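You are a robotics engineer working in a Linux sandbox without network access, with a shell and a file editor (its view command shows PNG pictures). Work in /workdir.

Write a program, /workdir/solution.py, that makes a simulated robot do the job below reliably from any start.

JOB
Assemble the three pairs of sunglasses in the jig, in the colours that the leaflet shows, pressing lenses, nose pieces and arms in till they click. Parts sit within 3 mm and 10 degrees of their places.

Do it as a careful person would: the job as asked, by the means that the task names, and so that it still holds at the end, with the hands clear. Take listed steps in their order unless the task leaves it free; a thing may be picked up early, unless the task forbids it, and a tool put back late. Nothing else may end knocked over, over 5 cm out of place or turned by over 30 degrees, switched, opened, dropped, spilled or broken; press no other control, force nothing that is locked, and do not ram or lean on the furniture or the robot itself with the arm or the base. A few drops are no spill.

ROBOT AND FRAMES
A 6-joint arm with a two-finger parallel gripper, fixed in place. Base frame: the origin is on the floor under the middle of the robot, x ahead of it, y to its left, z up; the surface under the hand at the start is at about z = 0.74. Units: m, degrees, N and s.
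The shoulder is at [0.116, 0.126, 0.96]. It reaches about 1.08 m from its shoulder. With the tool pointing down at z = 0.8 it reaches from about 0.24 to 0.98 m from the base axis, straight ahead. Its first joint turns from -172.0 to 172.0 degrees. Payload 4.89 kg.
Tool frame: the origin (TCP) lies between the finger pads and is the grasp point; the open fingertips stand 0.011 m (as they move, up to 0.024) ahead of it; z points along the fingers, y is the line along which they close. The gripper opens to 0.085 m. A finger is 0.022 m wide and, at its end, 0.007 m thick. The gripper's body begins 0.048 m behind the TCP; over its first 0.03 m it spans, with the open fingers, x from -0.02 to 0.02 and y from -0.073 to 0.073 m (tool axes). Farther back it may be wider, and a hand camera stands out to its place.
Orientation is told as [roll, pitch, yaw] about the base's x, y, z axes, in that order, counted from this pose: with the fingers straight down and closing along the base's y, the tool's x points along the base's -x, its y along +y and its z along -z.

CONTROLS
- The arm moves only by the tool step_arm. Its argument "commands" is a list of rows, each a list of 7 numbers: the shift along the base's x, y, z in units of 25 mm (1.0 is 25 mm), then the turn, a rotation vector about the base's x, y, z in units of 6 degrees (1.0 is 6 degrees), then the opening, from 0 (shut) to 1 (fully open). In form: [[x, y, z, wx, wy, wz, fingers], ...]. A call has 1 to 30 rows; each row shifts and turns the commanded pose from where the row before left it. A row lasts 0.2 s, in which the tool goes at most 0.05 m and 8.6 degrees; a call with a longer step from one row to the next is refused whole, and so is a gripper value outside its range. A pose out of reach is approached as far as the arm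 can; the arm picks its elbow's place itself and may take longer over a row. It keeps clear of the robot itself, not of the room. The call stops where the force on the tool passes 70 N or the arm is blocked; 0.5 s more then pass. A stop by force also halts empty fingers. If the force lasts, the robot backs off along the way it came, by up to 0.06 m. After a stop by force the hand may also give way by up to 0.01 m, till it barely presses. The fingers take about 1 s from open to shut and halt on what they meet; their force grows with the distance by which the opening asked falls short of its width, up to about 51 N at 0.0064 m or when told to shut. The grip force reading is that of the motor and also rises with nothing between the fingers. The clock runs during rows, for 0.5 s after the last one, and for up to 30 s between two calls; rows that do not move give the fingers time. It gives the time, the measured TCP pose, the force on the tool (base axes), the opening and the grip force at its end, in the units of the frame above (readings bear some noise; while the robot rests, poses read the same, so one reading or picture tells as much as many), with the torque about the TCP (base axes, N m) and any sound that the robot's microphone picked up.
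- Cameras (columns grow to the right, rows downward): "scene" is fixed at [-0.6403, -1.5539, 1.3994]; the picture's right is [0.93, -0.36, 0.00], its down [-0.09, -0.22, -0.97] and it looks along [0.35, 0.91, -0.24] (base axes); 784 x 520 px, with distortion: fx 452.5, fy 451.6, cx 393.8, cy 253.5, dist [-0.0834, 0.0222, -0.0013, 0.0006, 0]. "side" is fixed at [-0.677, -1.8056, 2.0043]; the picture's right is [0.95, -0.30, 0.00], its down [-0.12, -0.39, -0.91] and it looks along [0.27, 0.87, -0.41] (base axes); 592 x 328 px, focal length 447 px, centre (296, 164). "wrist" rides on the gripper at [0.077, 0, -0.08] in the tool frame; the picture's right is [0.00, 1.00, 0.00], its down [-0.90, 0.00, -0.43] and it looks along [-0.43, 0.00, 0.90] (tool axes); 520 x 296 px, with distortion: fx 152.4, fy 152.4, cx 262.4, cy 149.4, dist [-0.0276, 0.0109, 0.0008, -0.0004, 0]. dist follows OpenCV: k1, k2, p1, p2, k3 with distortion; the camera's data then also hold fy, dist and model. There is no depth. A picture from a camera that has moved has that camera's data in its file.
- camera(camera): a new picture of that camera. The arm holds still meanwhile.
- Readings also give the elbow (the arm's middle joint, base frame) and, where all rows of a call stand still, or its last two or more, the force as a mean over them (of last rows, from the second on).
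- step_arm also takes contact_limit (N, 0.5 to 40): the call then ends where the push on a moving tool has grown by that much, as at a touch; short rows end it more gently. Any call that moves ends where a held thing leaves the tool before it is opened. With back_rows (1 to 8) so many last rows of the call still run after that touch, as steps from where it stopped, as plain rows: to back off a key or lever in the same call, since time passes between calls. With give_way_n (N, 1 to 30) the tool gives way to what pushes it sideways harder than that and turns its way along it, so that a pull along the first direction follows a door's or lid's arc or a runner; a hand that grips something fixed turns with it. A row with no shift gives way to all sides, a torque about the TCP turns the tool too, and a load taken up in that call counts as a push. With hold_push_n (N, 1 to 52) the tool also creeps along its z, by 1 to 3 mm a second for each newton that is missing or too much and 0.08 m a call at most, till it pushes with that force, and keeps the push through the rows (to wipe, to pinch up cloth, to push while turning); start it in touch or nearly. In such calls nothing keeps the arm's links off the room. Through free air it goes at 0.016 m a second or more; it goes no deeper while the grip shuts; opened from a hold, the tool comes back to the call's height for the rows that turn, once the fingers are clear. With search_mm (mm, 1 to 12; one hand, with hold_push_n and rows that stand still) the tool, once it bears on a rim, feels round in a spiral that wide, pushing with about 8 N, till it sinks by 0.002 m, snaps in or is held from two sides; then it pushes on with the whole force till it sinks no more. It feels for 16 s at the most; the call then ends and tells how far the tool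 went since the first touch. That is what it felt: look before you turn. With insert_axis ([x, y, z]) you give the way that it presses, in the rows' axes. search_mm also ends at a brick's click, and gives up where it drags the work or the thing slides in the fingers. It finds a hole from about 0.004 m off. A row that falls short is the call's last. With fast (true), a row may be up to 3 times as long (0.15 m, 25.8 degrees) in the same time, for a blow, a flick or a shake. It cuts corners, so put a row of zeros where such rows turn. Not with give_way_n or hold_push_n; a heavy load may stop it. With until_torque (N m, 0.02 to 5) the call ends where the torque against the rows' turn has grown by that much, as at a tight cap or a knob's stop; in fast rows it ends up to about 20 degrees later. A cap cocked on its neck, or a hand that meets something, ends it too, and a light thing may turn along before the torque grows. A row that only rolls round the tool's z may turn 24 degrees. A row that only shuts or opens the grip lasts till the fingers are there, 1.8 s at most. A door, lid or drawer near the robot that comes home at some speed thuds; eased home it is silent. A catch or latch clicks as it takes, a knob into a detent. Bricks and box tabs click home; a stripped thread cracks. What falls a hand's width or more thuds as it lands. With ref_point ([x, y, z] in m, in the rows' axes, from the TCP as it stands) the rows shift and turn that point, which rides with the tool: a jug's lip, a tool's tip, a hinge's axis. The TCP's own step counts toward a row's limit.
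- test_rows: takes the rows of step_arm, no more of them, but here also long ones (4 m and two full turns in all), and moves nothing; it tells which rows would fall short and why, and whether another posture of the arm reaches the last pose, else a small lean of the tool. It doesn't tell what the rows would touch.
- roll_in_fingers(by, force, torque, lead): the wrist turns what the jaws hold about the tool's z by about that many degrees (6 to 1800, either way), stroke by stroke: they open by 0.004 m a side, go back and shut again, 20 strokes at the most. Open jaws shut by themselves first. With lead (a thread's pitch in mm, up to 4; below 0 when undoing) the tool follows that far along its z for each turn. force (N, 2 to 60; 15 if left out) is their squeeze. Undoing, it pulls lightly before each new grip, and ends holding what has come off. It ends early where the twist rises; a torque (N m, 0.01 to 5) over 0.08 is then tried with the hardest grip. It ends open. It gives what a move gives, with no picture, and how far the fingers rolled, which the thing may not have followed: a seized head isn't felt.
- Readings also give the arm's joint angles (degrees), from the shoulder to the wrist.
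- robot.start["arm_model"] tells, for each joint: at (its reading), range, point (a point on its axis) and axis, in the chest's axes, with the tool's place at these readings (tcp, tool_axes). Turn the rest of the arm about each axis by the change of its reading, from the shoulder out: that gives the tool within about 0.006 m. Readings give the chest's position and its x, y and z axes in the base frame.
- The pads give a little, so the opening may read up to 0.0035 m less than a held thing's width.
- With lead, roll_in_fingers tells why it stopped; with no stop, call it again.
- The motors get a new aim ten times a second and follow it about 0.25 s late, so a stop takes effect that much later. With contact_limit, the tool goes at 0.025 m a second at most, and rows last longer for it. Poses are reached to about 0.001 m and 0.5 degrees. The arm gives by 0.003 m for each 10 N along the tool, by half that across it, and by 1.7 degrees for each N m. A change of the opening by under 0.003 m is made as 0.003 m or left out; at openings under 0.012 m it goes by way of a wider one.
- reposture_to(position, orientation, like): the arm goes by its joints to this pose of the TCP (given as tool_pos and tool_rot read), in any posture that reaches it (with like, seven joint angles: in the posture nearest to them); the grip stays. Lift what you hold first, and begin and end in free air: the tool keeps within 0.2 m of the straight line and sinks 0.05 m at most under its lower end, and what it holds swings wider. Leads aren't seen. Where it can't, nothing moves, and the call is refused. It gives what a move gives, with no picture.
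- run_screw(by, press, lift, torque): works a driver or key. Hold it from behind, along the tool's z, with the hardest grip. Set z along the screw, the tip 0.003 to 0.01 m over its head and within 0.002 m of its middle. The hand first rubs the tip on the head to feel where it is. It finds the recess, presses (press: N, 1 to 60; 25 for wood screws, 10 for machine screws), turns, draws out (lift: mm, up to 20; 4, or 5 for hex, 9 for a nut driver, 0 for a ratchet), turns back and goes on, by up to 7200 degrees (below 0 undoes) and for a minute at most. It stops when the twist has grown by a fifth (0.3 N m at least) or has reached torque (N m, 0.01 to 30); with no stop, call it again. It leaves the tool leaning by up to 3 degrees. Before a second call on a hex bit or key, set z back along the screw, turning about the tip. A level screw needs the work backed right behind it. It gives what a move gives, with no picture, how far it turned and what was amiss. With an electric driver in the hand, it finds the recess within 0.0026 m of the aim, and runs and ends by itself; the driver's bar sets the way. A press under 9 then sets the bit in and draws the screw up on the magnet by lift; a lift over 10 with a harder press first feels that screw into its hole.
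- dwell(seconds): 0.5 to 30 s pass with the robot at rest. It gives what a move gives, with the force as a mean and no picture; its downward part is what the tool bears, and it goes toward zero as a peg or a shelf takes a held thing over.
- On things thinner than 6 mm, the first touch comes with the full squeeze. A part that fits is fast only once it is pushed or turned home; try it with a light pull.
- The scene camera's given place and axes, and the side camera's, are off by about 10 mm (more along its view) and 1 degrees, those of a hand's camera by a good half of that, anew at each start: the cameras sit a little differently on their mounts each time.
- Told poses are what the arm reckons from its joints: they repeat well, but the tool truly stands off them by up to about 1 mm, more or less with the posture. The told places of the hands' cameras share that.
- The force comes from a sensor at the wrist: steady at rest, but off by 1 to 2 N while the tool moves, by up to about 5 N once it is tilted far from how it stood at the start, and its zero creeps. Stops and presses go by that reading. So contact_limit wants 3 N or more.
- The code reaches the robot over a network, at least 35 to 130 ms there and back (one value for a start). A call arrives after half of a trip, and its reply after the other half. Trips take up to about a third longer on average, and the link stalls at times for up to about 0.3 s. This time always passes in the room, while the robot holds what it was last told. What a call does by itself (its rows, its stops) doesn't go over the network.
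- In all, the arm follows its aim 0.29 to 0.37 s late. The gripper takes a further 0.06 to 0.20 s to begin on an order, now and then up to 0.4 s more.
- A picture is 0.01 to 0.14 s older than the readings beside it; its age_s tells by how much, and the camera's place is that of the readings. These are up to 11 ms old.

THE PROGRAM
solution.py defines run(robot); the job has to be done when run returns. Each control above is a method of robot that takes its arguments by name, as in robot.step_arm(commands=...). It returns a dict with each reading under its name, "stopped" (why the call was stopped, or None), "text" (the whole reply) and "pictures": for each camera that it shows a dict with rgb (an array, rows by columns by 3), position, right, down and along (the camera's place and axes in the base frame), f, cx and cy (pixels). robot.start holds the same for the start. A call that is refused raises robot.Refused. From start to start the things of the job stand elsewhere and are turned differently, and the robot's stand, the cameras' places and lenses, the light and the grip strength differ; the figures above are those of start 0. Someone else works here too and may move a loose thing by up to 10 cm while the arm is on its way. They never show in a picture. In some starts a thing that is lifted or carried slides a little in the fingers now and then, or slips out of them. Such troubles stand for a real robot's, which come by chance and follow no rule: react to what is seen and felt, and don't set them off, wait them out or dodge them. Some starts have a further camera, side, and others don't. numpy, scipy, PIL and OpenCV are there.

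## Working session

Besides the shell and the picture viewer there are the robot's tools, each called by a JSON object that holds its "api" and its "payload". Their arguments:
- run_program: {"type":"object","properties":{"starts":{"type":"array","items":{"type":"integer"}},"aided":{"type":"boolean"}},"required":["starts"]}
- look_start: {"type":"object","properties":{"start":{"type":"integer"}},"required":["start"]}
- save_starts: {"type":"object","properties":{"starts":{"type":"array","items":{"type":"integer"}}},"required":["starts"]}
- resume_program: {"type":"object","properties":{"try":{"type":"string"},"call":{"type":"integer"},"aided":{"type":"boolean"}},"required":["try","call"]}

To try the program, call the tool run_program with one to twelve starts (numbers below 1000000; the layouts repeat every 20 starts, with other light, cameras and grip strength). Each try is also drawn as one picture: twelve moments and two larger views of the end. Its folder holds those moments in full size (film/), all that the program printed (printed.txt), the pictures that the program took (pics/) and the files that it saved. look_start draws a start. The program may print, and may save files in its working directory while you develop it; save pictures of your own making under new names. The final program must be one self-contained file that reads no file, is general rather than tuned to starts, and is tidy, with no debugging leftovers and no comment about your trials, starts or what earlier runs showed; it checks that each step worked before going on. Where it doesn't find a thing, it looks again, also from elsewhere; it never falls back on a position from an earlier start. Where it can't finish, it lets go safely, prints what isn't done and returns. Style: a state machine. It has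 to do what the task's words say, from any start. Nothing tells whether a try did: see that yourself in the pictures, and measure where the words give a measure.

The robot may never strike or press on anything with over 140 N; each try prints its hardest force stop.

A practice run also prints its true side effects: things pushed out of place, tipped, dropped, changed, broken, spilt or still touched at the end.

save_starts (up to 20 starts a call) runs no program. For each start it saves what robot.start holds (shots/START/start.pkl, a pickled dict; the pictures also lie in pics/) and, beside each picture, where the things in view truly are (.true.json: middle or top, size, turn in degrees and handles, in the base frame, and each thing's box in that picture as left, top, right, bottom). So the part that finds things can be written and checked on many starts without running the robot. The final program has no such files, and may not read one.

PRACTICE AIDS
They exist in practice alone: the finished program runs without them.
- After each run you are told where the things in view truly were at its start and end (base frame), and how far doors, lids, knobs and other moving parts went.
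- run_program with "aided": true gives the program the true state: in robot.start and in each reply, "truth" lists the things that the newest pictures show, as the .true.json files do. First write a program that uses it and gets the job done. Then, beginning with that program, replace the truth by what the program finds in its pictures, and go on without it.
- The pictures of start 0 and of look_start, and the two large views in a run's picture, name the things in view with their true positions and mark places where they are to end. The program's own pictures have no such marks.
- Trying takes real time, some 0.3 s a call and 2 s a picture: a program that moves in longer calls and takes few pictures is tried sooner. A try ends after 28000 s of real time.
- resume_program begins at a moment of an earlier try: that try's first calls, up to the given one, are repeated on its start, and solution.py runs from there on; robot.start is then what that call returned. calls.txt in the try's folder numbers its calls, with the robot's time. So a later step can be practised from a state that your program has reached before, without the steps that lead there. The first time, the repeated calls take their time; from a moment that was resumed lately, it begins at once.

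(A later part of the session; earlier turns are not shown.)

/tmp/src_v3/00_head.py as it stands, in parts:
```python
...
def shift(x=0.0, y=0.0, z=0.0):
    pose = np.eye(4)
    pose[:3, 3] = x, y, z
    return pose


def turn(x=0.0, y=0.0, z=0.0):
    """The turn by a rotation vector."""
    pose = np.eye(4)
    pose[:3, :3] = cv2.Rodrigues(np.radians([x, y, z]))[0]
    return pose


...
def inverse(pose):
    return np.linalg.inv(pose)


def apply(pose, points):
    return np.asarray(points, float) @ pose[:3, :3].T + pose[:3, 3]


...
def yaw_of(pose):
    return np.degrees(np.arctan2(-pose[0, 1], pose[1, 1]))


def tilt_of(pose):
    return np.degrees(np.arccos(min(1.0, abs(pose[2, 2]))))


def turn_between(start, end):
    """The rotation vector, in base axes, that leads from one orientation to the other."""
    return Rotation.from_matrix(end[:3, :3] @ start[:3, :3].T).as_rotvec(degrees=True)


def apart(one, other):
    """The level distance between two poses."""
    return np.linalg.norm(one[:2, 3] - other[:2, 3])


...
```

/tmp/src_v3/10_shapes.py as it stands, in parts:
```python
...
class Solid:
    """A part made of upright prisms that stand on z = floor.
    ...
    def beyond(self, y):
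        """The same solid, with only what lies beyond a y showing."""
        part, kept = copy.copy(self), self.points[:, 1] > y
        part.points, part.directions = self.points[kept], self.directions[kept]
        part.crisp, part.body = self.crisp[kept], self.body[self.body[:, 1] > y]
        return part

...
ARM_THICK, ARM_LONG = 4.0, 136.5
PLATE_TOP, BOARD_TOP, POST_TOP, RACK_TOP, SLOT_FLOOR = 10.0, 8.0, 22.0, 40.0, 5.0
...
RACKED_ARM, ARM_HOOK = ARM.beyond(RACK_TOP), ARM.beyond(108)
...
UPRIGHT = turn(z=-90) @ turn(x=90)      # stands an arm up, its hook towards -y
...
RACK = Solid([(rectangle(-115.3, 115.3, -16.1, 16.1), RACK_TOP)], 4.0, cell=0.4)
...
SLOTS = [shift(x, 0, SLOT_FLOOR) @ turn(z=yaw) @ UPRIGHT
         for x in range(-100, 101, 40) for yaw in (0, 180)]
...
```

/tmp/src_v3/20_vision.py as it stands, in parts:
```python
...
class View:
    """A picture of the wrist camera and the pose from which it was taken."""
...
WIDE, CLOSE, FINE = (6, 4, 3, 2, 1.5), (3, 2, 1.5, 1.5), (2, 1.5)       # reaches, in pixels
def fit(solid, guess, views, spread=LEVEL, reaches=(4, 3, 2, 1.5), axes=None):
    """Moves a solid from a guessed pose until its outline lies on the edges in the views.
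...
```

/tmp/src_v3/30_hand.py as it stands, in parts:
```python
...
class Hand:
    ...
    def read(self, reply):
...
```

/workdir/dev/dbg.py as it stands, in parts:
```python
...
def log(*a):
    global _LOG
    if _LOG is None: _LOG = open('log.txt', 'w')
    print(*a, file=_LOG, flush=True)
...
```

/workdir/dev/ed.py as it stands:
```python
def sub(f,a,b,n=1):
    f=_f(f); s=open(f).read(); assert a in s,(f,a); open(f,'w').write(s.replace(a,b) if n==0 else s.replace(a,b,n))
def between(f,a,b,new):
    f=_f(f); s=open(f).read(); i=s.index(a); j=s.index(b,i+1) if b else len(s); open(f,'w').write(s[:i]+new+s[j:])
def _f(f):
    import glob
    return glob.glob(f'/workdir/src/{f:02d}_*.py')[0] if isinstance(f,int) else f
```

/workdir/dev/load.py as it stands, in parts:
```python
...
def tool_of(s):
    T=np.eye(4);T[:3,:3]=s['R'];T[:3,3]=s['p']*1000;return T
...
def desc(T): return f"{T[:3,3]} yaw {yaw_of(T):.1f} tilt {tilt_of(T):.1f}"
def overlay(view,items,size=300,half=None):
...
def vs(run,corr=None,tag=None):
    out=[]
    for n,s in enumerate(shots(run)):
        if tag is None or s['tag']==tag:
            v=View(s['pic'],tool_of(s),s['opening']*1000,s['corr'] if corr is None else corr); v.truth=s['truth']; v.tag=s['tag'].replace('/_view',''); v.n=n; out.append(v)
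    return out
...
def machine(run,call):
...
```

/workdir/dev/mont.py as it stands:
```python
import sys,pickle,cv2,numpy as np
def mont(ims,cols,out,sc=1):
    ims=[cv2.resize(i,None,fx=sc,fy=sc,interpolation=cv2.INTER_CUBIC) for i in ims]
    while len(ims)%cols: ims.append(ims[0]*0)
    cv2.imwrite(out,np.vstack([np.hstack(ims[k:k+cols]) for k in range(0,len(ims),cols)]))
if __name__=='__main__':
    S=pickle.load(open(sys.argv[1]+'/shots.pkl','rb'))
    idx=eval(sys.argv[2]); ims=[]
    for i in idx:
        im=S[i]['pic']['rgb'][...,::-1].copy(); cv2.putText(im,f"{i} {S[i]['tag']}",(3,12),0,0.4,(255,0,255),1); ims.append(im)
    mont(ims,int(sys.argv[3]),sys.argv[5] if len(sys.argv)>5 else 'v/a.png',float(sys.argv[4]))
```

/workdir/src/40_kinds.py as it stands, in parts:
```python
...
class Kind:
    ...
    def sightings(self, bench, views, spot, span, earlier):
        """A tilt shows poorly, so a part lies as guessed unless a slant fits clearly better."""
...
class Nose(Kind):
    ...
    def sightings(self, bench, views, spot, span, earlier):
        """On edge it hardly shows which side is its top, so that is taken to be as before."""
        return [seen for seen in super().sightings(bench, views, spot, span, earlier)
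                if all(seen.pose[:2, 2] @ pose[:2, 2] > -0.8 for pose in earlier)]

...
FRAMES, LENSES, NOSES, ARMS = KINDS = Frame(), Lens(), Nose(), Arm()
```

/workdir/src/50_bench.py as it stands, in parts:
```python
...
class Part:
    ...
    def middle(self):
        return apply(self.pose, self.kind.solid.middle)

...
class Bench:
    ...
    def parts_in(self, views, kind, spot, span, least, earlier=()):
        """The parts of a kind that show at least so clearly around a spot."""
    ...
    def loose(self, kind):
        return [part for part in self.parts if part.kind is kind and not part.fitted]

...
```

View /workdir/v/a.png

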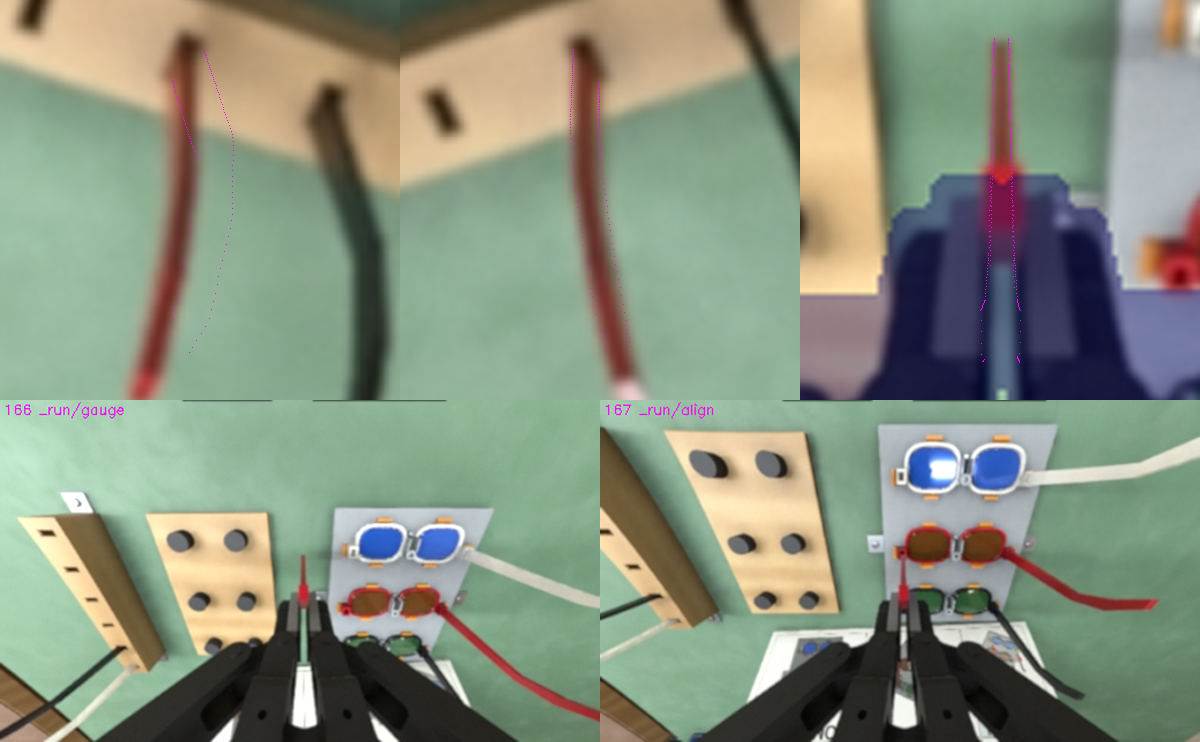

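```bash
cd /workdir && export OMP_NUM_THREADS=1 OPENBLAS_NUM_THREADS=1 PYTHONPATH=$PYTHONPATH:dev:. && cat > dev/t2.py <<'E'
from load import *
V=vs('053_start129')
A=machine('053_start129',796); b=A.bench
p=[p for p in b.loose(ARMS) if abs(p.pose[0,3]-769)<5][0]
W=V[164:166]
P=b.parts_in(W,ARMS,p.middle(),24,0.3,[p])
S=ARMS.sightings(b,W,p.middle(),24,[p.pose])
for s in S: print(round(s.quality,2),desc(s.pose@inverse(UPRIGHT)),[round(fit(RACKED_ARM,s.pose,[v],(1e-3,0,0,0,0,0),(1.5,)).quality,2) for v in W])
print([desc(v.tool) for v in W], b.hand.correction[:3,3])
ims=[overlay(v,[(RACKED_ARM,S[0].pose),(RACK,b.rack)][:1],600) for v in W]
low=[overlay(v,[(RACK,b.rack)],600) for v in W]
cv2.imwrite('v/a.png',np.vstack([np.hstack(ims),np.hstack(low)]))
E
python dev/t2.py; for r in runs/053*; do echo $r $(grep -A2 "\] locate .* arm of" $r/log.txt | grep "745\.[0-9]\]\|744\.[0-9]\]" | grep -o "q[01]\.[0-9]*"); done
```

```text
0.7 [ 768.73 -500.62  745.21] yaw -1.4 tilt 2.0 [np.float64(0.47), np.float64(0.68)]
0.22 [ 727.91 -500.46  745.23] yaw 0.1 tilt 4.7 [np.float64(0.1), np.float64(0.09)]
0.23 [ 729.74 -501.61  745.23] yaw 179.3 tilt 3.0 [np.float64(0.12), np.float64(0.1)]
0.36 [ 767.92 -500.73  745.23] yaw -3.1 tilt 3.6 [np.float64(0.26), np.float64(0.21)]
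0.35 [ 769.95 -501.97  745.23] yaw 179.9 tilt 4.0 [np.float64(0.31), np.float64(0.17)]
0.6 [ 808.19 -500.86  745.23] yaw 4.5 tilt 3.1 [np.float64(0.52), np.float64(0.45)]
0.59 [ 809.75 -502.17  745.23] yaw -178.9 tilt 2.7 [np.float64(0.47), np.float64(0.42)]
0.28 [ 727.84 -501.55  745.23] yaw 0.0 tilt 4.2 [np.float64(0.17), np.float64(0.12)]
0.22 [ 729.79 -500.44  745.23] yaw 179.0 tilt 2.7 [np.float64(0.13), np.float64(0.06)]
0.72 [ 768.01 -501.98  745.23] yaw -6.4 tilt 5.6 [np.float64(0.4), np.float64(0.79)]
0.35 [ 769.76 -500.8   745.23] yaw 179.7 tilt 4.3 [np.float64(0.28), np.float64(0.22)]
0.43 [ 807.93 -502.27  745.23] yaw -2.9 tilt 4.2 [np.float64(0.23), np.float64(0.4)]
0.52 [ 809.75 -500.98  745.23] yaw -178.4 tilt 2.2 [np.float64(0.5), np.float64(0.48)]
0.22 [ 728.86 -500.41  745.21] yaw -1.0 tilt 1.3 [np.float64(0.12), np.float64(0.07)]
0.28 [ 728.91 -501.59  745.21] yaw 179.6 tilt 2.7 [np.float64(0.21), np.float64(0.11)]
0.69 [ 768.78 -500.66  745.21] yaw -1.1 tilt 1.9 [np.float64(0.47), np.float64(0.68)]
0.47 [ 768.72 -501.96  745.21] yaw 178.1 tilt 1.2 [np.float64(0.24), np.float64(0.47)]
0.85 [ 809.35 -500.89  745.21] yaw 0.9 tilt 1.8 [np.float64(0.8), np.float64(0.66)]
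0.74 [ 809.36 -502.16  745.21] yaw -175.0 tilt 1.0 [np.float64(0.5), np.float64(0.68)]
0.26 [ 728.89 -501.58  745.21] yaw -1.1 tilt 3.5 [np.float64(0.16), np.float64(0.1)]
0.22 [ 728.86 -500.44  745.21] yaw 178.9 tilt 2.7 [np.float64(0.12), np.float64(0.07)]
0.67 [ 768.77 -501.87  745.21] yaw -0.9 tilt 1.1 [np.float64(0.45), np.float64(0.65)]
0.53 [ 768.82 -500.68  745.21] yaw 176.7 tilt 1.9 [np.float64(0.31), np.float64(0.52)]
0.81 [ 809.38 -502.04  745.21] yaw 0.6 tilt 1.0 [np.float64(0.75), np.float64(0.64)]
0.75 [ 809.31 -501.    745.21] yaw -175.1 tilt 1.9 [np.float64(0.52), np.float64(0.69)]
0.2 [ 729.76 -500.44  745.23] yaw -0.5 tilt 3.3 [np.float64(0.09), np.float64(0.07)]
0.3 [ 727.86 -501.56  745.23] yaw 179.4 tilt 3.9 [np.float64(0.2), np.float64(0.14)]
0.44 [ 769.69 -500.81  745.23] yaw 4.4 tilt 2.6 [np.float64(0.31), np.float64(0.32)]
0.51 [ 767.9  -501.92  745.23] yaw 177.3 tilt 2.7 [np.float64(0.24), np.float64(0.55)]
0.51 [ 809.43 -501.15  745.23] yaw 2.8 tilt 6.1 [np.float64(0.32), np.float64(0.43)]
0.43 [ 807.92 -502.34  745.23] yaw 179.4 tilt 2.0 [np.float64(0.26), np.float64(0.36)]
0.23 [ 729.77 -501.63  745.23] yaw -0.9 tilt 4.1 [np.float64(0.09), np.float64(0.13)]
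0.22 [ 727.98 -500.46  745.23] yaw -179.8 tilt 3.8 [np.float64(0.11), np.float64(0.09)]
0.45 [ 769.62 -502.01  745.23] yaw 4.7 tilt 2.6 [np.float64(0.33), np.float64(0.33)]
0.55 [ 767.97 -500.69  745.23] yaw 176.6 tilt 1.7 [np.float64(0.27), np.float64(0.59)]
0.69 [ 809.54 -502.33  745.23] yaw 3.2 tilt 2.9 [np.float64(0.7), np.float64(0.45)]
0.62 [ 808.28 -500.9   745.23] yaw -177.8 tilt 2.5 [np.float64(0.51), np.float64(0.5)]
['[ 762.8 -492.4  927.5] yaw -69.7 tilt 0.1', '[ 776.3 -492.2  927. ] yaw -109.8 tilt 0.1'] [-0.32  2.54  4.65]
runs/053_start124 q0.80 q0.73 q0.72 q0.76 q0.72 q0.72
runs/053_start125 q0.77 q0.73 q0.75 q0.89 q0.82 q0.76 q0.69 q0.81
runs/053_start126 q0.89 q0.94 q0.81 q0.84 q0.88 q0.78
runs/053_start127
runs/053_start128 q0.89 q0.96 q0.82 q0.91 q0.97 q0.79
runs/053_start129 q0.73 q0.69 q0.76 q0.72
runs/053_start131 q0.99 q0.98 q0.86 q0.92 q0.97 q0.82
runs/053_start132 q0.92 q0.92 q0.82 q0.92 q0.90 q0.81
runs/053_start133
runs/053_start134 q0.92 q0.96 q0.81 q0.87 q0.96 q0.94 q0.91 q1.00 q0.84
runs/053_start136 q0.97 q0.99 q0.87 q0.94 q0.97 q0.99 q0.94
runs/053_start72 q1.00 q1.00 q0.85 q0.97 q0.99 q0.93
```

View /workdir/v/a.png

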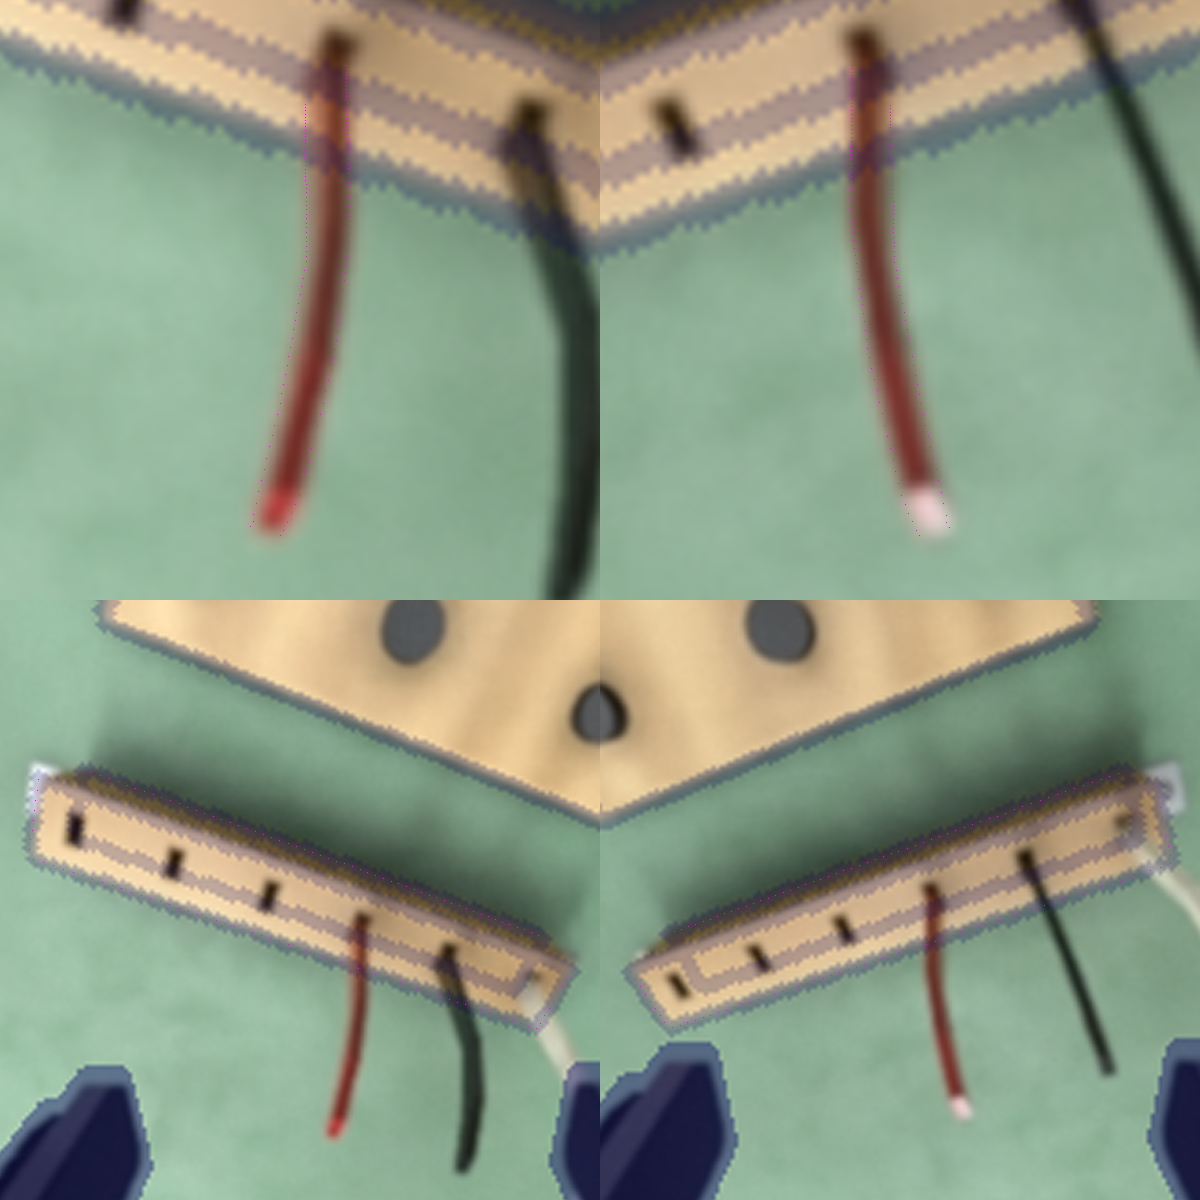

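```bash
cd /workdir && export OMP_NUM_THREADS=1 OPENBLAS_NUM_THREADS=1 PYTHONPATH=$PYTHONPATH:dev:. && cat > dev/rack_set.py <<'E'
from load import *
import os
out=[]
for run in sorted(glob.glob('runs/049*')+glob.glob('runs/053*')+glob.glob('runs/050*')):
    L=open(run+'/log.txt').read()
    want={}
    for m in re.finditer(r'c(\d+)\] locate \w+ arm of pair \d\n   look #(\d+) arm \[([^]]*)\]',L):
        spot=np.array(m[3].split(),float)
        if spot[2]>800: want[int(m[2])]=spot
    B=pickle.load(open(run+'/bench.pk','rb')); n=0; prev=None
    for name in sorted(glob.glob(run+'/shots*.pk')):
        with open(name,'rb') as f:
            while True:
                try: s=pickle.load(f)
                except EOFError: break
                if n in want: out.append((run[5:],n,want[n],B['rack'],[(a['pic'],tool_of(a),a['opening']*1000,a['corr']) for a in (prev,s)]))
                prev=s; n+=1
pickle.dump(out,open('set/rack.pk','wb')); print(len(out))
E
python dev/rack_set.py
cat > dev/rack1.py <<'E'
from load import *
D=pickle.load(open('set/rack.pk','rb'))[::2]
O=np.array([[4, 0], [4, 8.5], [6, 8.5], [3.6, 100.6], [12.7, 122.8], [22.6, ARM_LONG],[15.6, ARM_LONG], [3.5, 122.8], [-3.6, 100.6], [-6, 8.5], [-4, 8.5],[-4, 0]])
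side=np.array([1]*6+[-1]*6)[:,None]*[1,0]
for th,nar in eval(sys.argv[1]):
    S=Solid([(O-side*nar,th)],1.5,floor=-th/2).beyond(RACK_TOP); R=[]
    for run,n,spot,rack,A in D:
        V=[View(*a) for a in A]
        G=[slot @ shift(y=17) @ turn(x, 0, z) @ shift(y=-17) for x in (-3, 0, 3) for z in (-2, 2) for slot in [rack@s for s in SLOTS] if apart(slot, shift(*spot)) < 24]
        F=sorted([fit(S,g,V,(0.3,0.3,0,2,2,2),CLOSE) for g in G],key=lambda s:-s.quality)
        top=lambda s:apply(s.pose,[2,119,0])
        bad=[s.quality for s in F if np.linalg.norm(top(s)-top(F[0]))>4]
        R.append([F[0].quality,F[0].quality-max(bad,default=0),*turn_between(rack@UPRIGHT,F[0].pose)])
    R=np.array(R); print(th,nar,'q',np.percentile(R[:,0],[0,10,50]),'margin',np.percentile(R[:,1],[0,5,50]),'rx',np.percentile(R[:,2],[0,5,50,95,100]),'ry',np.percentile(R[:,3],[0,5,95,100]),'rz',np.percentile(R[:,4],[0,5,95,100]),flush=True)
E
python dev/rack1.py "[(4,0),(3,0),(2,0),(3,.3)]" > /tmp/c1.txt & python dev/rack1.py "[(4,.5),(3,.6),(2.5,.3),(3.4,1)]" > /tmp/c2.txt; wait; cat /tmp/c1.txt /tmp/c2.txt
```

```text
167
4 0 q [0.55 0.67 0.83] margin [0.01 0.07 0.26] rx [-5.03  0.4   1.77  2.93  3.99] ry [-5.17 -1.12  0.31  4.81] rz [-179.74   -0.64    1.24  179.94]
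3 0 q [0.54 0.62 0.86] margin [0.   0.04 0.26] rx [-2.29 -0.33  1.34  2.29  3.86] ry [-5.16 -2.02  0.32  4.74] rz [-179.24   -1.5     2.28  179.12]
2 0 q [0.5  0.63 0.71] margin [0.   0.01 0.14] rx [-2.52 -0.97  0.88  3.35  4.11] ry [-5.24 -2.16  0.17  0.38] rz [-179.56   -2.52    5.21  179.24]
3 0.3 q [0.55 0.61 0.83] margin [0.01 0.07 0.25] rx [-2.38 -1.12  1.27  2.32  5.39] ry [-5.2  -2.07  0.31  4.7 ] rz [-179.24   -1.55    3.17  178.16]
4 0.5 q [0.53 0.7  0.85] margin [0.02 0.12 0.26] rx [-4.48  0.32  1.5   2.55  3.99] ry [-5.14 -1.67  0.32  4.7 ] rz [-179.71   -0.82    1.38  178.42]
3 0.6 q [0.55 0.63 0.79] margin [0.02 0.04 0.22] rx [-2.46 -1.07  1.22  2.51  5.16] ry [-5.3  -2.08  0.31  4.71] rz [-179.28   -1.46    3.62  178.17]
2.5 0.3 q [0.53 0.65 0.74] margin [0.   0.03 0.19] rx [-2.47 -0.9   1.1   3.05  3.89] ry [-5.22 -2.04  0.25  4.71] rz [-179.38   -1.29    5.16  179.04]
3.4 1 q [0.55 0.59 0.82] margin [0.01 0.07 0.24] rx [-2.48 -1.2   1.17  2.24  5.35] ry [-5.01 -1.71  0.31  4.89] rz [-178.3    -1.11    2.36  177.74]
```

```bash
cd /workdir && export OMP_NUM_THREADS=1 OPENBLAS_NUM_THREADS=1 PYTHONPATH=$PYTHONPATH:dev:. && cat > dev/rack2.py <<'E'
from load import *
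D=pickle.load(open('set/rack.pk','rb'))
S=RACKED_ARM; ims=[]; res=[]
for run,n,spot,rack,A in D:
    V=[View(*a) for a in A]
    G=[slot @ shift(y=17) @ turn(x, 0, z) @ shift(y=-17) for x in (-3, 0, 3) for z in (-2, 2) for slot in [rack@s for s in SLOTS] if apart(slot, shift(*spot)) < 24]
    F=sorted([fit(S,g,V,(0.3,0.3,0,2,2,2),CLOSE) for g in G],key=lambda s:-s.quality)
    top=lambda s:apply(s.pose,[2,119,0])
    bad=[s.quality for s in F if np.linalg.norm(top(s)-top(F[0]))>4]
    r=turn_between(rack@UPRIGHT,F[0].pose); m=F[0].quality-max(bad,default=0)
    if m<.09 or abs(r).max()>3.3:
        print(run,n,spot-rack[:3,3],f'{F[0].quality:.2f} {m:.2f}',r,[f'{yaw_of(v.tool):.0f}/{tilt_of(v.tool):.0f}/{v.tool[2,3]:.0f}' for v in V]); ims+=[overlay(v,[(S,F[0].pose)],300) for v in V]
ims=ims[:16]+[ims[0]*0]*(16-len(ims))
cv2.imwrite('v/a.png',np.vstack([np.hstack(ims[i:i+4]) for i in range(0,16,4)]))
E
python dev/rack2.py
```

```text
049_start115 168 [-99.95   8.72  73.2 ] 0.88 0.36 [   2.59   -4.12 -179.84] ['-52/0/927', '-92/0/927']
049_start115 188 [-59.95   8.52  73.2 ] 0.95 0.31 [  -2.71    0.12 -178.73] ['-52/0/927', '-92/0/927']
049_start120 197 [20.02  8.27 73.3 ] 0.92 0.49 [ -0.83  -0.16 179.74] ['-52/0/915', '-92/0/915']
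049_start120 213 [20.02  8.27 73.3 ] 0.86 0.28 [ -3.41  -0.71 177.56] ['-88/0/915', '-128/0/915']
050_start64 212 [-100.22   -9.43   73.  ] 0.70 0.08 [ 2.21 -0.13  0.51] ['-70/0/924', '-110/0/924']
050_start64 216 [-60.42  -9.73  73.  ] 0.63 0.07 [ 2.24 -0.22  0.75] ['-70/0/925', '-110/0/924']
050_start64 224 [19.58 -9.73 73.  ] 0.64 0.06 [ 1.76 -0.18  0.66] ['-70/0/925', '-110/0/925']
050_start64 240 [19.98  8.27 73.3 ] 0.85 0.24 [ -0.33   4.91 178.72] ['-52/0/925', '-92/0/925']
050_start64 386 [99.98  8.27 73.3 ] 0.55 0.07 [  3.32  -0.77 179.94] ['-88/0/925', '-128/0/924']
050_start66 809 [-60.03   8.43  73.3 ] 0.85 0.39 [ -2.85   5.14 178.69] ['-52/0/929', '-92/0/929']
050_start67 261 [-19.93   8.38  73.3 ] 0.88 0.26 [  -1.05   -5.99 -179.69] ['-52/0/935', '-92/0/935']
050_start67 281 [20.07  8.28 73.3 ] 0.86 0.30 [  4.05  -0.28 179.45] ['-70/0/935', '-110/0/935']
050_start67 290 [17.67 11.48 72.6 ] 0.91 0.35 [   3.99   -5.17 -179.66] ['-88/0/934', '-128/0/934']
050_start68 309 [ 60.41 -10.1   72.9 ] 0.66 0.07 [1.25 0.02 0.57] ['-70/0/925', '-110/0/925']
050_start68 325 [60.01  8.2  73.3 ] 0.91 0.31 [ -0.08   4.81 178.54] ['-52/0/925', '-92/0/925']
050_start69 242 [-19.99   8.33  73.3 ] 0.82 0.28 [   3.03   -0.19 -179.74] ['-88/0/920', '-128/0/921']
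053_start127 167 [-60.49  -9.95  73.1 ] 0.64 0.03 [ 2.95 -0.01  0.05] ['-70/0/920', '-110/0/921']
053_start127 179 [60.41 -9.95 73.2 ] 0.64 0.07 [ 2.61  0.18 -0.9 ] ['-70/0/921', '-110/0/920']
053_start129 157 [-59.83  -8.72  73.  ] 0.64 0.05 [ 2.4   0.31 -0.47] ['-70/0/927', '-110/0/926']
053_start129 165 [20.27 -9.62 73.  ] 0.65 0.01 [-5.03  2.36 -6.22] ['-70/0/928', '-110/0/927']
053_start134 226 [ 58.22 -11.12  72.7 ] 0.96 0.17 [ 3.56 -2.32 -0.5 ] ['-88/0/919', '-128/0/918']
```

View /workdir/v/a.png

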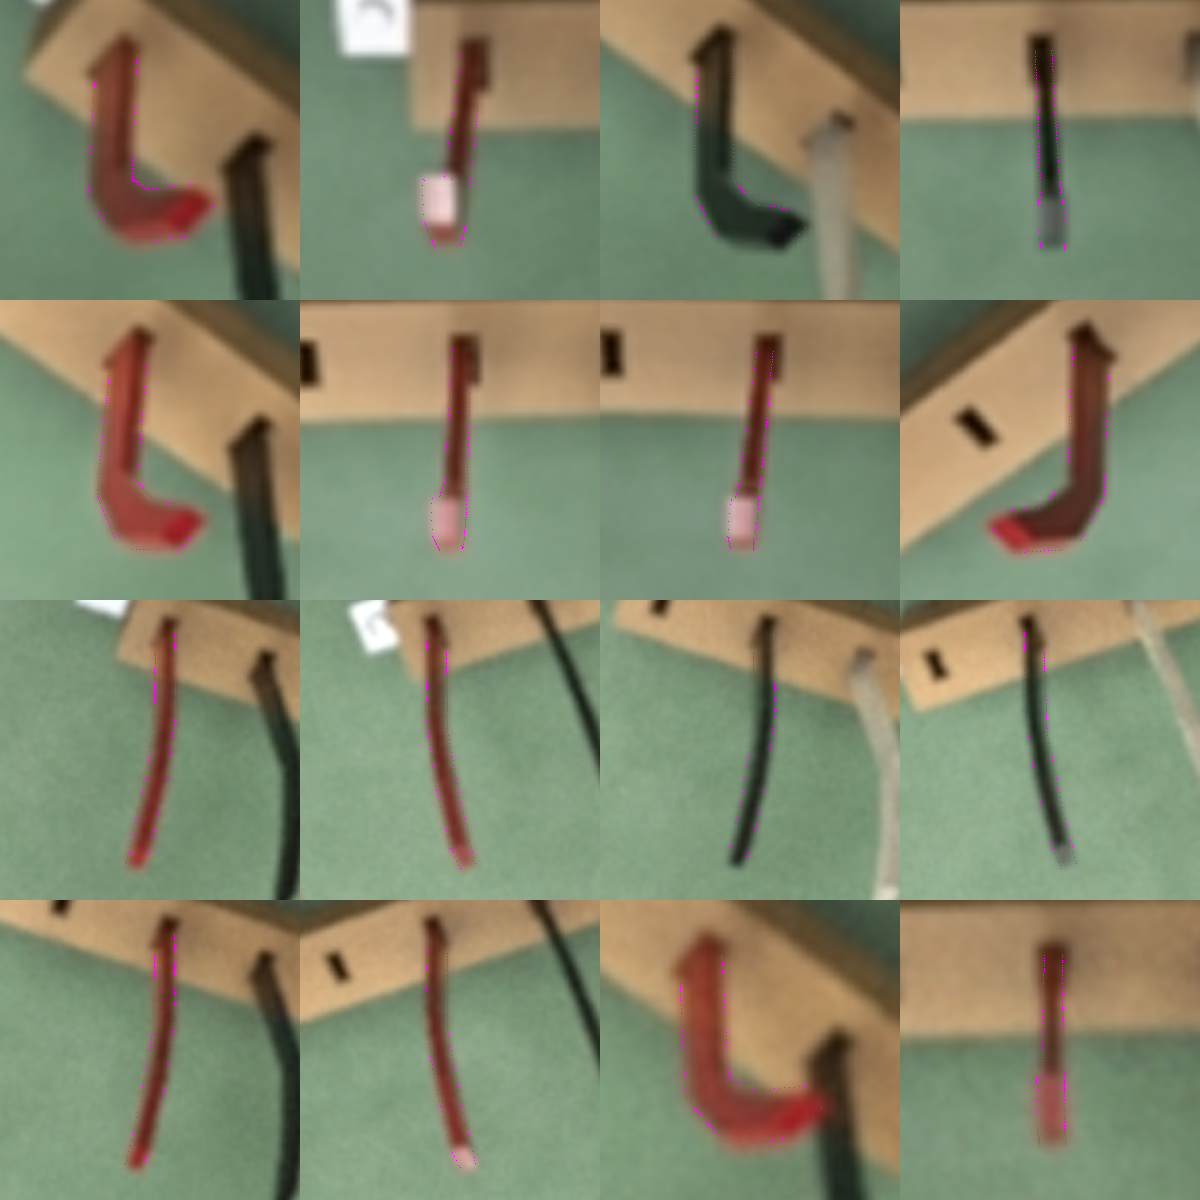

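```bash
cd /workdir && export OMP_NUM_THREADS=1 OPENBLAS_NUM_THREADS=1 PYTHONPATH=$PYTHONPATH:dev:. && cat > dev/rack3.py <<'E'
from load import *
import multiprocessing as mp
cv2.setNumThreads(1)
D=pickle.load(open('set/rack.pk','rb'))
O=np.array([[4, 0], [4, 8.5], [6, 8.5], [3.6, 100.6], [12.7, 122.8], [22.6, ARM_LONG],[15.6, ARM_LONG], [3.5, 122.8], [-3.6, 100.6], [-6, 8.5], [-4, 8.5],[-4, 0]])
side=np.array([1]*6+[-1]*6)[:,None]*[1,0]
SS=[Solid([(O-side*nar,th)],1.5,floor=-th/2).beyond(RACK_TOP) for th,nar in ((4,0),(3,.5),(2.6,.5))]
def one(d):
    run,n,spot,rack,A=d
    V=[View(*a) for a in A]
    G=[slot @ shift(y=17) @ turn(x, 0, z) @ shift(y=-17) for x in (-3, 0, 3) for z in (-2, 2) for slot in [rack@s for s in SLOTS] if apart(slot, shift(*spot)) < 24]
    out=[]
    for k,S in enumerate(SS):
        for g in G:
            s=fit(S,g,V,(0.3,0.3,0,2,2,2),CLOSE)
            out.append((k,s.quality,[fit(S,s.pose,[v],(1e-3,0,0,0,0,0),(1.5,)).quality for v in V],apply(s.pose,[2,119,0]),turn_between(rack@UPRIGHT,s.pose)))
    return run,n,out
R=mp.Pool(2).map(one,D); pickle.dump(R,open('/tmp/rack3.pk','wb'))
for ks in ((0,),(0,1),(0,2)):
  for nm,score in (('joint',lambda o:o[1]),('min',lambda o:min(o[2]))):
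    M=[]
    for run,n,out in R:
        F=sorted([o for o in out if o[0] in ks],key=lambda o:-score(o))
        M.append([score(F[0]),score(F[0])-max([score(o) for o in F if np.linalg.norm(o[3]-F[0][3])>4],default=0),*F[0][4]])
    M=np.array(M); N=M[abs(M[:,4])<90]
    print(ks,nm,'q',np.percentile(M[:,0],[0,5,50]),'margin',np.sort(M[:,1])[:8],np.median(M[:,1]).round(2),'rx',np.percentile(N[:,2],[0,5,50,95,100]))
E
python dev/rack3.py
```

```text
(0,) joint q [0.55 0.65 0.84] margin [0.01 0.03 0.05 0.06 0.07 0.07 0.07 0.07] 0.26 rx [-5.03  0.6   1.74  2.51  3.56]
(0,) min q [0.45 0.56 0.77] margin [0.08 0.1  0.11 0.11 0.13 0.14 0.14 0.15] 0.29 rx [-0.9   0.59  1.56  2.38  3.56]
(0, 1) joint q [0.56 0.7  0.88] margin [0.   0.   0.02 0.02 0.03 0.04 0.06 0.07] 0.26 rx [-0.43  0.65  1.59  2.39  3.56]
(0, 1) min q [0.51 0.61 0.84] margin [0.01 0.01 0.01 0.01 0.02 0.02 0.04 0.05] 0.31 rx [-0.87 -0.2   1.46  2.4   3.56]
(0, 2) joint q [0.57 0.7  0.87] margin [0.01 0.01 0.02 0.02 0.02 0.03 0.03 0.03] 0.23 rx [-0.44  0.29  1.59  2.64  3.56]
(0, 2) min q [0.45 0.65 0.83] margin [0.   0.01 0.01 0.01 0.01 0.02 0.02 0.03] 0.29 rx [-1.37 -0.26  1.41  2.64  3.56]
```

```bash
cd /workdir && export OMP_NUM_THREADS=1 OPENBLAS_NUM_THREADS=1 PYTHONPATH=$PYTHONPATH:dev:. && python - <<'E'
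from ed import *
sub('dev/rack3.py',"for th,nar in ((4,0),(3,.5),(2.6,.5))]","for th,nar in ((4,0),(4,0),(3.6,.4))]")
sub('dev/rack3.py',"s=fit(S,g,V,(0.3,0.3,0,2,2,2),CLOSE)","s=fit(S,g,V,[(0.3,0.3,0,2,2,.1),(0.1,0.1,0,1,1,.2),(0.3,0.3,0,2,2,.1)][k],CLOSE)")
sub('dev/rack3.py',"((0,),(0,1),(0,2))","((0,),(1,),(2,))")
sub('dev/rack3.py',"('min',lambda o:min(o[2]))","('min',lambda o:min(o[2])),('mean',lambda o:np.mean(o[2]))")
E
python dev/rack3.py
```

```text
(0,) joint q [0.55 0.64 0.84] margin [0.07 0.12 0.12 0.15 0.15 0.15 0.16 0.16] 0.27 rx [-0.18  0.54  1.73  2.47  3.56]
(0,) min q [0.46 0.56 0.78] margin [0.08 0.09 0.12 0.12 0.13 0.13 0.13 0.14] 0.3 rx [-0.89  0.61  1.56  2.39  3.56]
(0,) mean q [0.56 0.64 0.84] margin [0.12 0.12 0.15 0.15 0.15 0.16 0.16 0.17] 0.27 rx [-0.18  0.54  1.66  2.49  3.56]
(1,) joint q [0.54 0.64 0.84] margin [0.02 0.07 0.11 0.12 0.14 0.14 0.14 0.15] 0.27 rx [-0.57  0.51  1.72  2.5   3.38]
(1,) min q [0.46 0.56 0.77] margin [0.02 0.08 0.09 0.12 0.12 0.13 0.13 0.13] 0.3 rx [-0.32  0.61  1.49  2.48  3.38]
(1,) mean q [0.56 0.64 0.84] margin [0.02 0.1  0.13 0.14 0.14 0.14 0.15 0.15] 0.27 rx [-0.57  0.51  1.69  2.5   3.38]
(2,) joint q [0.52 0.61 0.87] margin [0.01 0.05 0.07 0.11 0.12 0.12 0.14 0.14] 0.3 rx [-0.59  0.25  1.42  2.19  3.52]
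(2,) min q [0.45 0.59 0.82] margin [0.02 0.03 0.16 0.16 0.17 0.19 0.2  0.2 ] 0.32 rx [-0.59  0.32  1.33  2.27  3.52]
(2,) mean q [0.5  0.61 0.87] margin [0.01 0.05 0.11 0.12 0.12 0.13 0.14 0.14] 0.3 rx [-0.59  0.25  1.43  2.21  3.52]
```

```bash
cd /workdir && n=$(grep -n "doesn't go into" runs/053_start125/log.txt | head -1 | cut -d: -f1); sed -n "$((n-44)),$((n+14))p" runs/053_start125/log.txt | grep -v "^   feel True.*miss \[.\{3,16\}\]$" | cut -c1-150; echo; n=$(grep -n "doesn't lie in" runs/053_start127/log.txt | head -1 | cut -d: -f1); sed -n "$((n-30)),$((n+6))p" runs/053_start127/log.txt | cut -c1-150
```

```text
[1034s c703] choose nose piece of pair 1
[1034s c703] locate red arm of pair 2
   look #146 arm [ 599.3 -510.4  812.8] 24 
      red [6.7 3.4 2.6] q0.77 [ 598.7 -500.1  744.8] y-166.1 t89.4 
[1040s c708] plan red arm of pair 2
   grip [  2. 119.   0.] y116.6 t90.0 4.0 17 0.0 True False take [ 599.7 -506.5  863.7] y88.6 t2.2
[1040s c708] pick red arm of pair 2
   feel False [ 600.9 -505.1  863.2] y88.8 t2.0 [ 0.7 -0.1 -0.6] miss [-111.3 -452.3   84.5]
   grip 0.0 -> 4.0 33.4N [ 600.9 -505.   863.2] y88.8 t2.0 [ 0.7 -0.3  0.1]
[1060s c715] gauge red arm of pair 2
   feel True [ 635.3 -246.2  857.1] y0.7 t0.2 [-0.3 -0.3  0.2] miss [ -76.4 -194.1  -16.2]
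   fit sight_held arm #147 q0.92 [ 635.  -246.5  759.6] y-89.5 t0.3 d[ 0.  -0.9  0. ] r[-0.4 -0.   0. ] 
   fit sight_held arm #147 q0.97 [ 635.1 -246.5  759.6] y-89.5 t0.3 d[0.1 0.  0. ] r[ 0.  -0.1  0. ] 
[1069s c720] align red arm of pair 2
   fit align frame #148 q0.67 [ 704.2 -118.8  750.5] y-90.0 t0.0 d[-0.6  1.   0. ] r[0.  0.  0.1] 
[1073s c723] set_in red arm of pair 2
   push (5, 12) None [712.  -51.9 876.8] y0.7 t0.1 peak [ 1.3 -1.   5.8] miss [ 0.4 -0.4  4.7] 
   push (5, 12) None [711.8 -51.7 876.8] y0.7 t0.1 peak [-0.2 -0.3  6.1] miss [ 0.2 -0.2  4.7] 
   push (5, 12) None [712.8 -51.4 876.8] y0.7 t0.1 peak [ 0.9 -0.5  5.9] miss [1.2 0.1 4.7] 
   push (5, 12) None [711.9 -51.4 877. ] y0.7 t0.1 peak [ 0.4 -0.1  6. ] miss [0.3 0.1 4.9] 
   push (5, 12) None [711.3 -51.3 876.9] y0.6 t0.0 peak [ 1.3 -0.9  5.2] miss [-0.1 -0.   4.8] 
   push (5, 12) None [711.1 -51.6 876.8] y0.7 t0.1 peak [ 1.1 -0.2  5.7] miss [-0.5 -0.1  4.7] 
   push (5, 12) None [711.  -50.8 877.1] y0.7 t0.1 peak [ 0.2 -0.6  5.3] miss [-0.6  0.5  5. ] 
   push (5, 12) None [711.  -52.2 876.8] y0.7 t0.1 peak [ 0.9 -0.3  5.5] miss [-0.6 -0.7  4.7] 
   push (5, 12) None [713.7 -52.  876.8] y0.7 t0.1 peak [0.2 0.2 6.5] miss [ 2.1 -0.5  4.7] 
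   push (5, 12) None [711.1 -51.5 876.9] y0.7 t0.1 peak [ 0.5 -0.4  6.5] miss [-0.5 -0.   4.8] 
   push (5, 12) None [712.1 -50.2 876.8] y0.6 t0.1 peak [-0.6 -1.3  6.2] miss [0.9 1.1 4.7] 
   push (5, 12) None [710.5 -51.7 876.9] y0.6 t0.1 peak [ 1.1 -0.5  5.8] miss [-0.7 -0.4  4.8] 
   push (5, 12) None [709.9 -50.7 876.9] y0.6 t0.1 peak [ 1.  -0.7  5.7] miss [-1.3  0.6  4.8] 
   push (5, 12) None [711.9 -52.1 876.9] y0.6 t0.0 peak [-0.4  0.3  5.2] miss [ 0.5 -0.8  4.8] 
   SETBACK it doesn't go into its seat
[1183s c834] recover red arm of pair 2
[1184s c835] gauge red arm of pair 2
   feel True [ 634.5 -247.2  860.8] y0.6 t0.1 [ 0.5 -0.1 -1. ] miss [ -76.9 -195.7  -11.3]
   fit sight_held arm #149 q0.91 [ 634.8 -247.1  759.4] y-89.6 t0.3 d[ 0.  -0.1  0. ] r[-0.1 -0.   0. ] 
   fit sight_held arm #149 q0.97 [ 635.4 -247.1  759.4] y-89.6 t0.6 d[0.6 0.  0. ] r[ 0.  -0.3 -0. ] 
[1191s c840] align red arm of pair 2
   fit align frame #150 q0.60 [ 704.4 -118.9  750.5] y-89.9 t0.0 d[-0.3  1.   0. ] r[0.  0.  0.2] 
[1194s c843] set_in red arm of pair 2
   push (5, 12) None [712.2 -52.7 876.9] y0.1 t0.6 peak [-1.1 -0.2  4.8] miss [ 0.2 -0.8  1.1] 
   !! heard: snap [712.2 -52.5 875.8] y0.1 t0.5 [-0.2 -0.4  9.4] 4.0
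   push (54.0, 6) None [712.2 -52.5 875.8] y0.1 t0.5 peak [-0.2 -0.4  9.4] miss [ 0.2 -0.8 -0. ] 
[1208s c854] check red arm of pair 2
[1208s c854] choose red arm of pair 2

   grip 0.0 -> 12.2 43.7N [557.6 250.1 767.2] y74.3 t0.1 [-0.5 -0.1  0.3]
[986s c628] gauge nose piece of pair 2
   fit sight_held nose #138 q0.48 [558.5 253.8 768. ] y-15.7 t0.1 d[-0.2  0.3 -0. ] r[-0.  -0.   0.2] 
[986s c629] align nose piece of pair 2
   fit align frame #139 q0.65 [654.5 -19.8 750.6] y-90.0 t0.0 d[-0.5 -0.   0. ] r[ 0.   0.  -0.1] 
[990s c632] set_in nose piece of pair 2
   feel True [660.2 -19.4 786.2] y0.1 t0.1 [-0.4 -0.2 -0.2] miss [-0.5  0.6  3.7]
   push (5, 12) None [660.2 -19.6 783.6] y0.1 t0.1 peak [-1.   0.3  7.1] miss [-0.5  0.4  1.1] 
   !! heard: snap [660.8 -19.8 783.3] y0.1 t0.2 [-2.4  0.7 15.5] 12.200000000000001
   push (21.0, np.float64(1.74306832823479)) None [660.5 -19.6 783.4] y0.1 t0.0 peak [-2.4  0.7 15.5] miss [-0.1  0.4  0.9] 
[1008s c649] check nose piece of pair 2
[1008s c649] choose nose piece of pair 2
[1008s c649] locate nose piece of pair 1
   look #142 nose piece [755.6 319.9 744.6] 24 
       [3.6 3.5 3.2] q0.65 [749.7 323.9 740. ] y56.9 t0.2 
[1018s c658] plan nose piece of pair 1
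   grip [-0. -4. 27.] y90.0 t0.0 12.4 23.4 11.1 True False take [753.  321.6 767. ] y146.9 t0.2
[1018s c658] pick nose piece of pair 1
   fit pick nose #143 q0.64 [749.9 323.9 740. ] y56.4 t0.2 d[0.2 0.  0. ] r[-0.   0.  -0.5] 
   feel False [752.5 321.4 767.4] y146.5 t0.4 [-0.3 -0.3  0.1] miss [172.4 342.4 -11.7]
   grip 0.0 -> 12.2 43.8N [752.4 321.4 767.4] y146.5 t0.4 [-0.2 -0.3  0.2]
[1041s c666] gauge nose piece of pair 1
   fit sight_held nose #144 q0.56 [749.4 323.6 768.2] y56.2 t0.2 d[-0.3  0.3 -0. ] r[-0.  -0.  -0.2] 
[1041s c667] align nose piece of pair 1
   fit align frame #145 q0.67 [571.2 -20.4 750.7] y-89.1 t0.0 d[ 1.3 -0.5  0. ] r[0.  0.  0.9] 
[1048s c670] set_in nose piece of pair 1
   feel True [576.9 -20.6 786.4] y1.4 t0.1 [-0.6 -0.4  0.2] miss [-0.4 -0.3  3.8]
   push (5, 12) None [576.9 -20.6 783.6] y1.4 t0.1 peak [-1.3  0.3  5.5] miss [-0.4 -0.3  1. ] 
   push (21.0, np.float64(1.5638258135596517)) None [575.7 -20.4 782.9] y1.4 t0.1 peak [-3.4  2.  27.7] miss [-1.6 -0.1  0.3] 
[1066s c688] review nose piece of pair 1
   SETBACK it doesn't lie in its seat
[1076s c697] recover nose piece of pair 1
[1079s c699] choose nose piece of pair 1
[1079s c699] locate nose piece of pair 1
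   look #151 nose piece [572.6 -19.5 761.2] 24 
       [3.6 3.5 3.2] q0.55 [579.5 -20.4 756.4] y-93.3 t0.1 
   cpu 8
```

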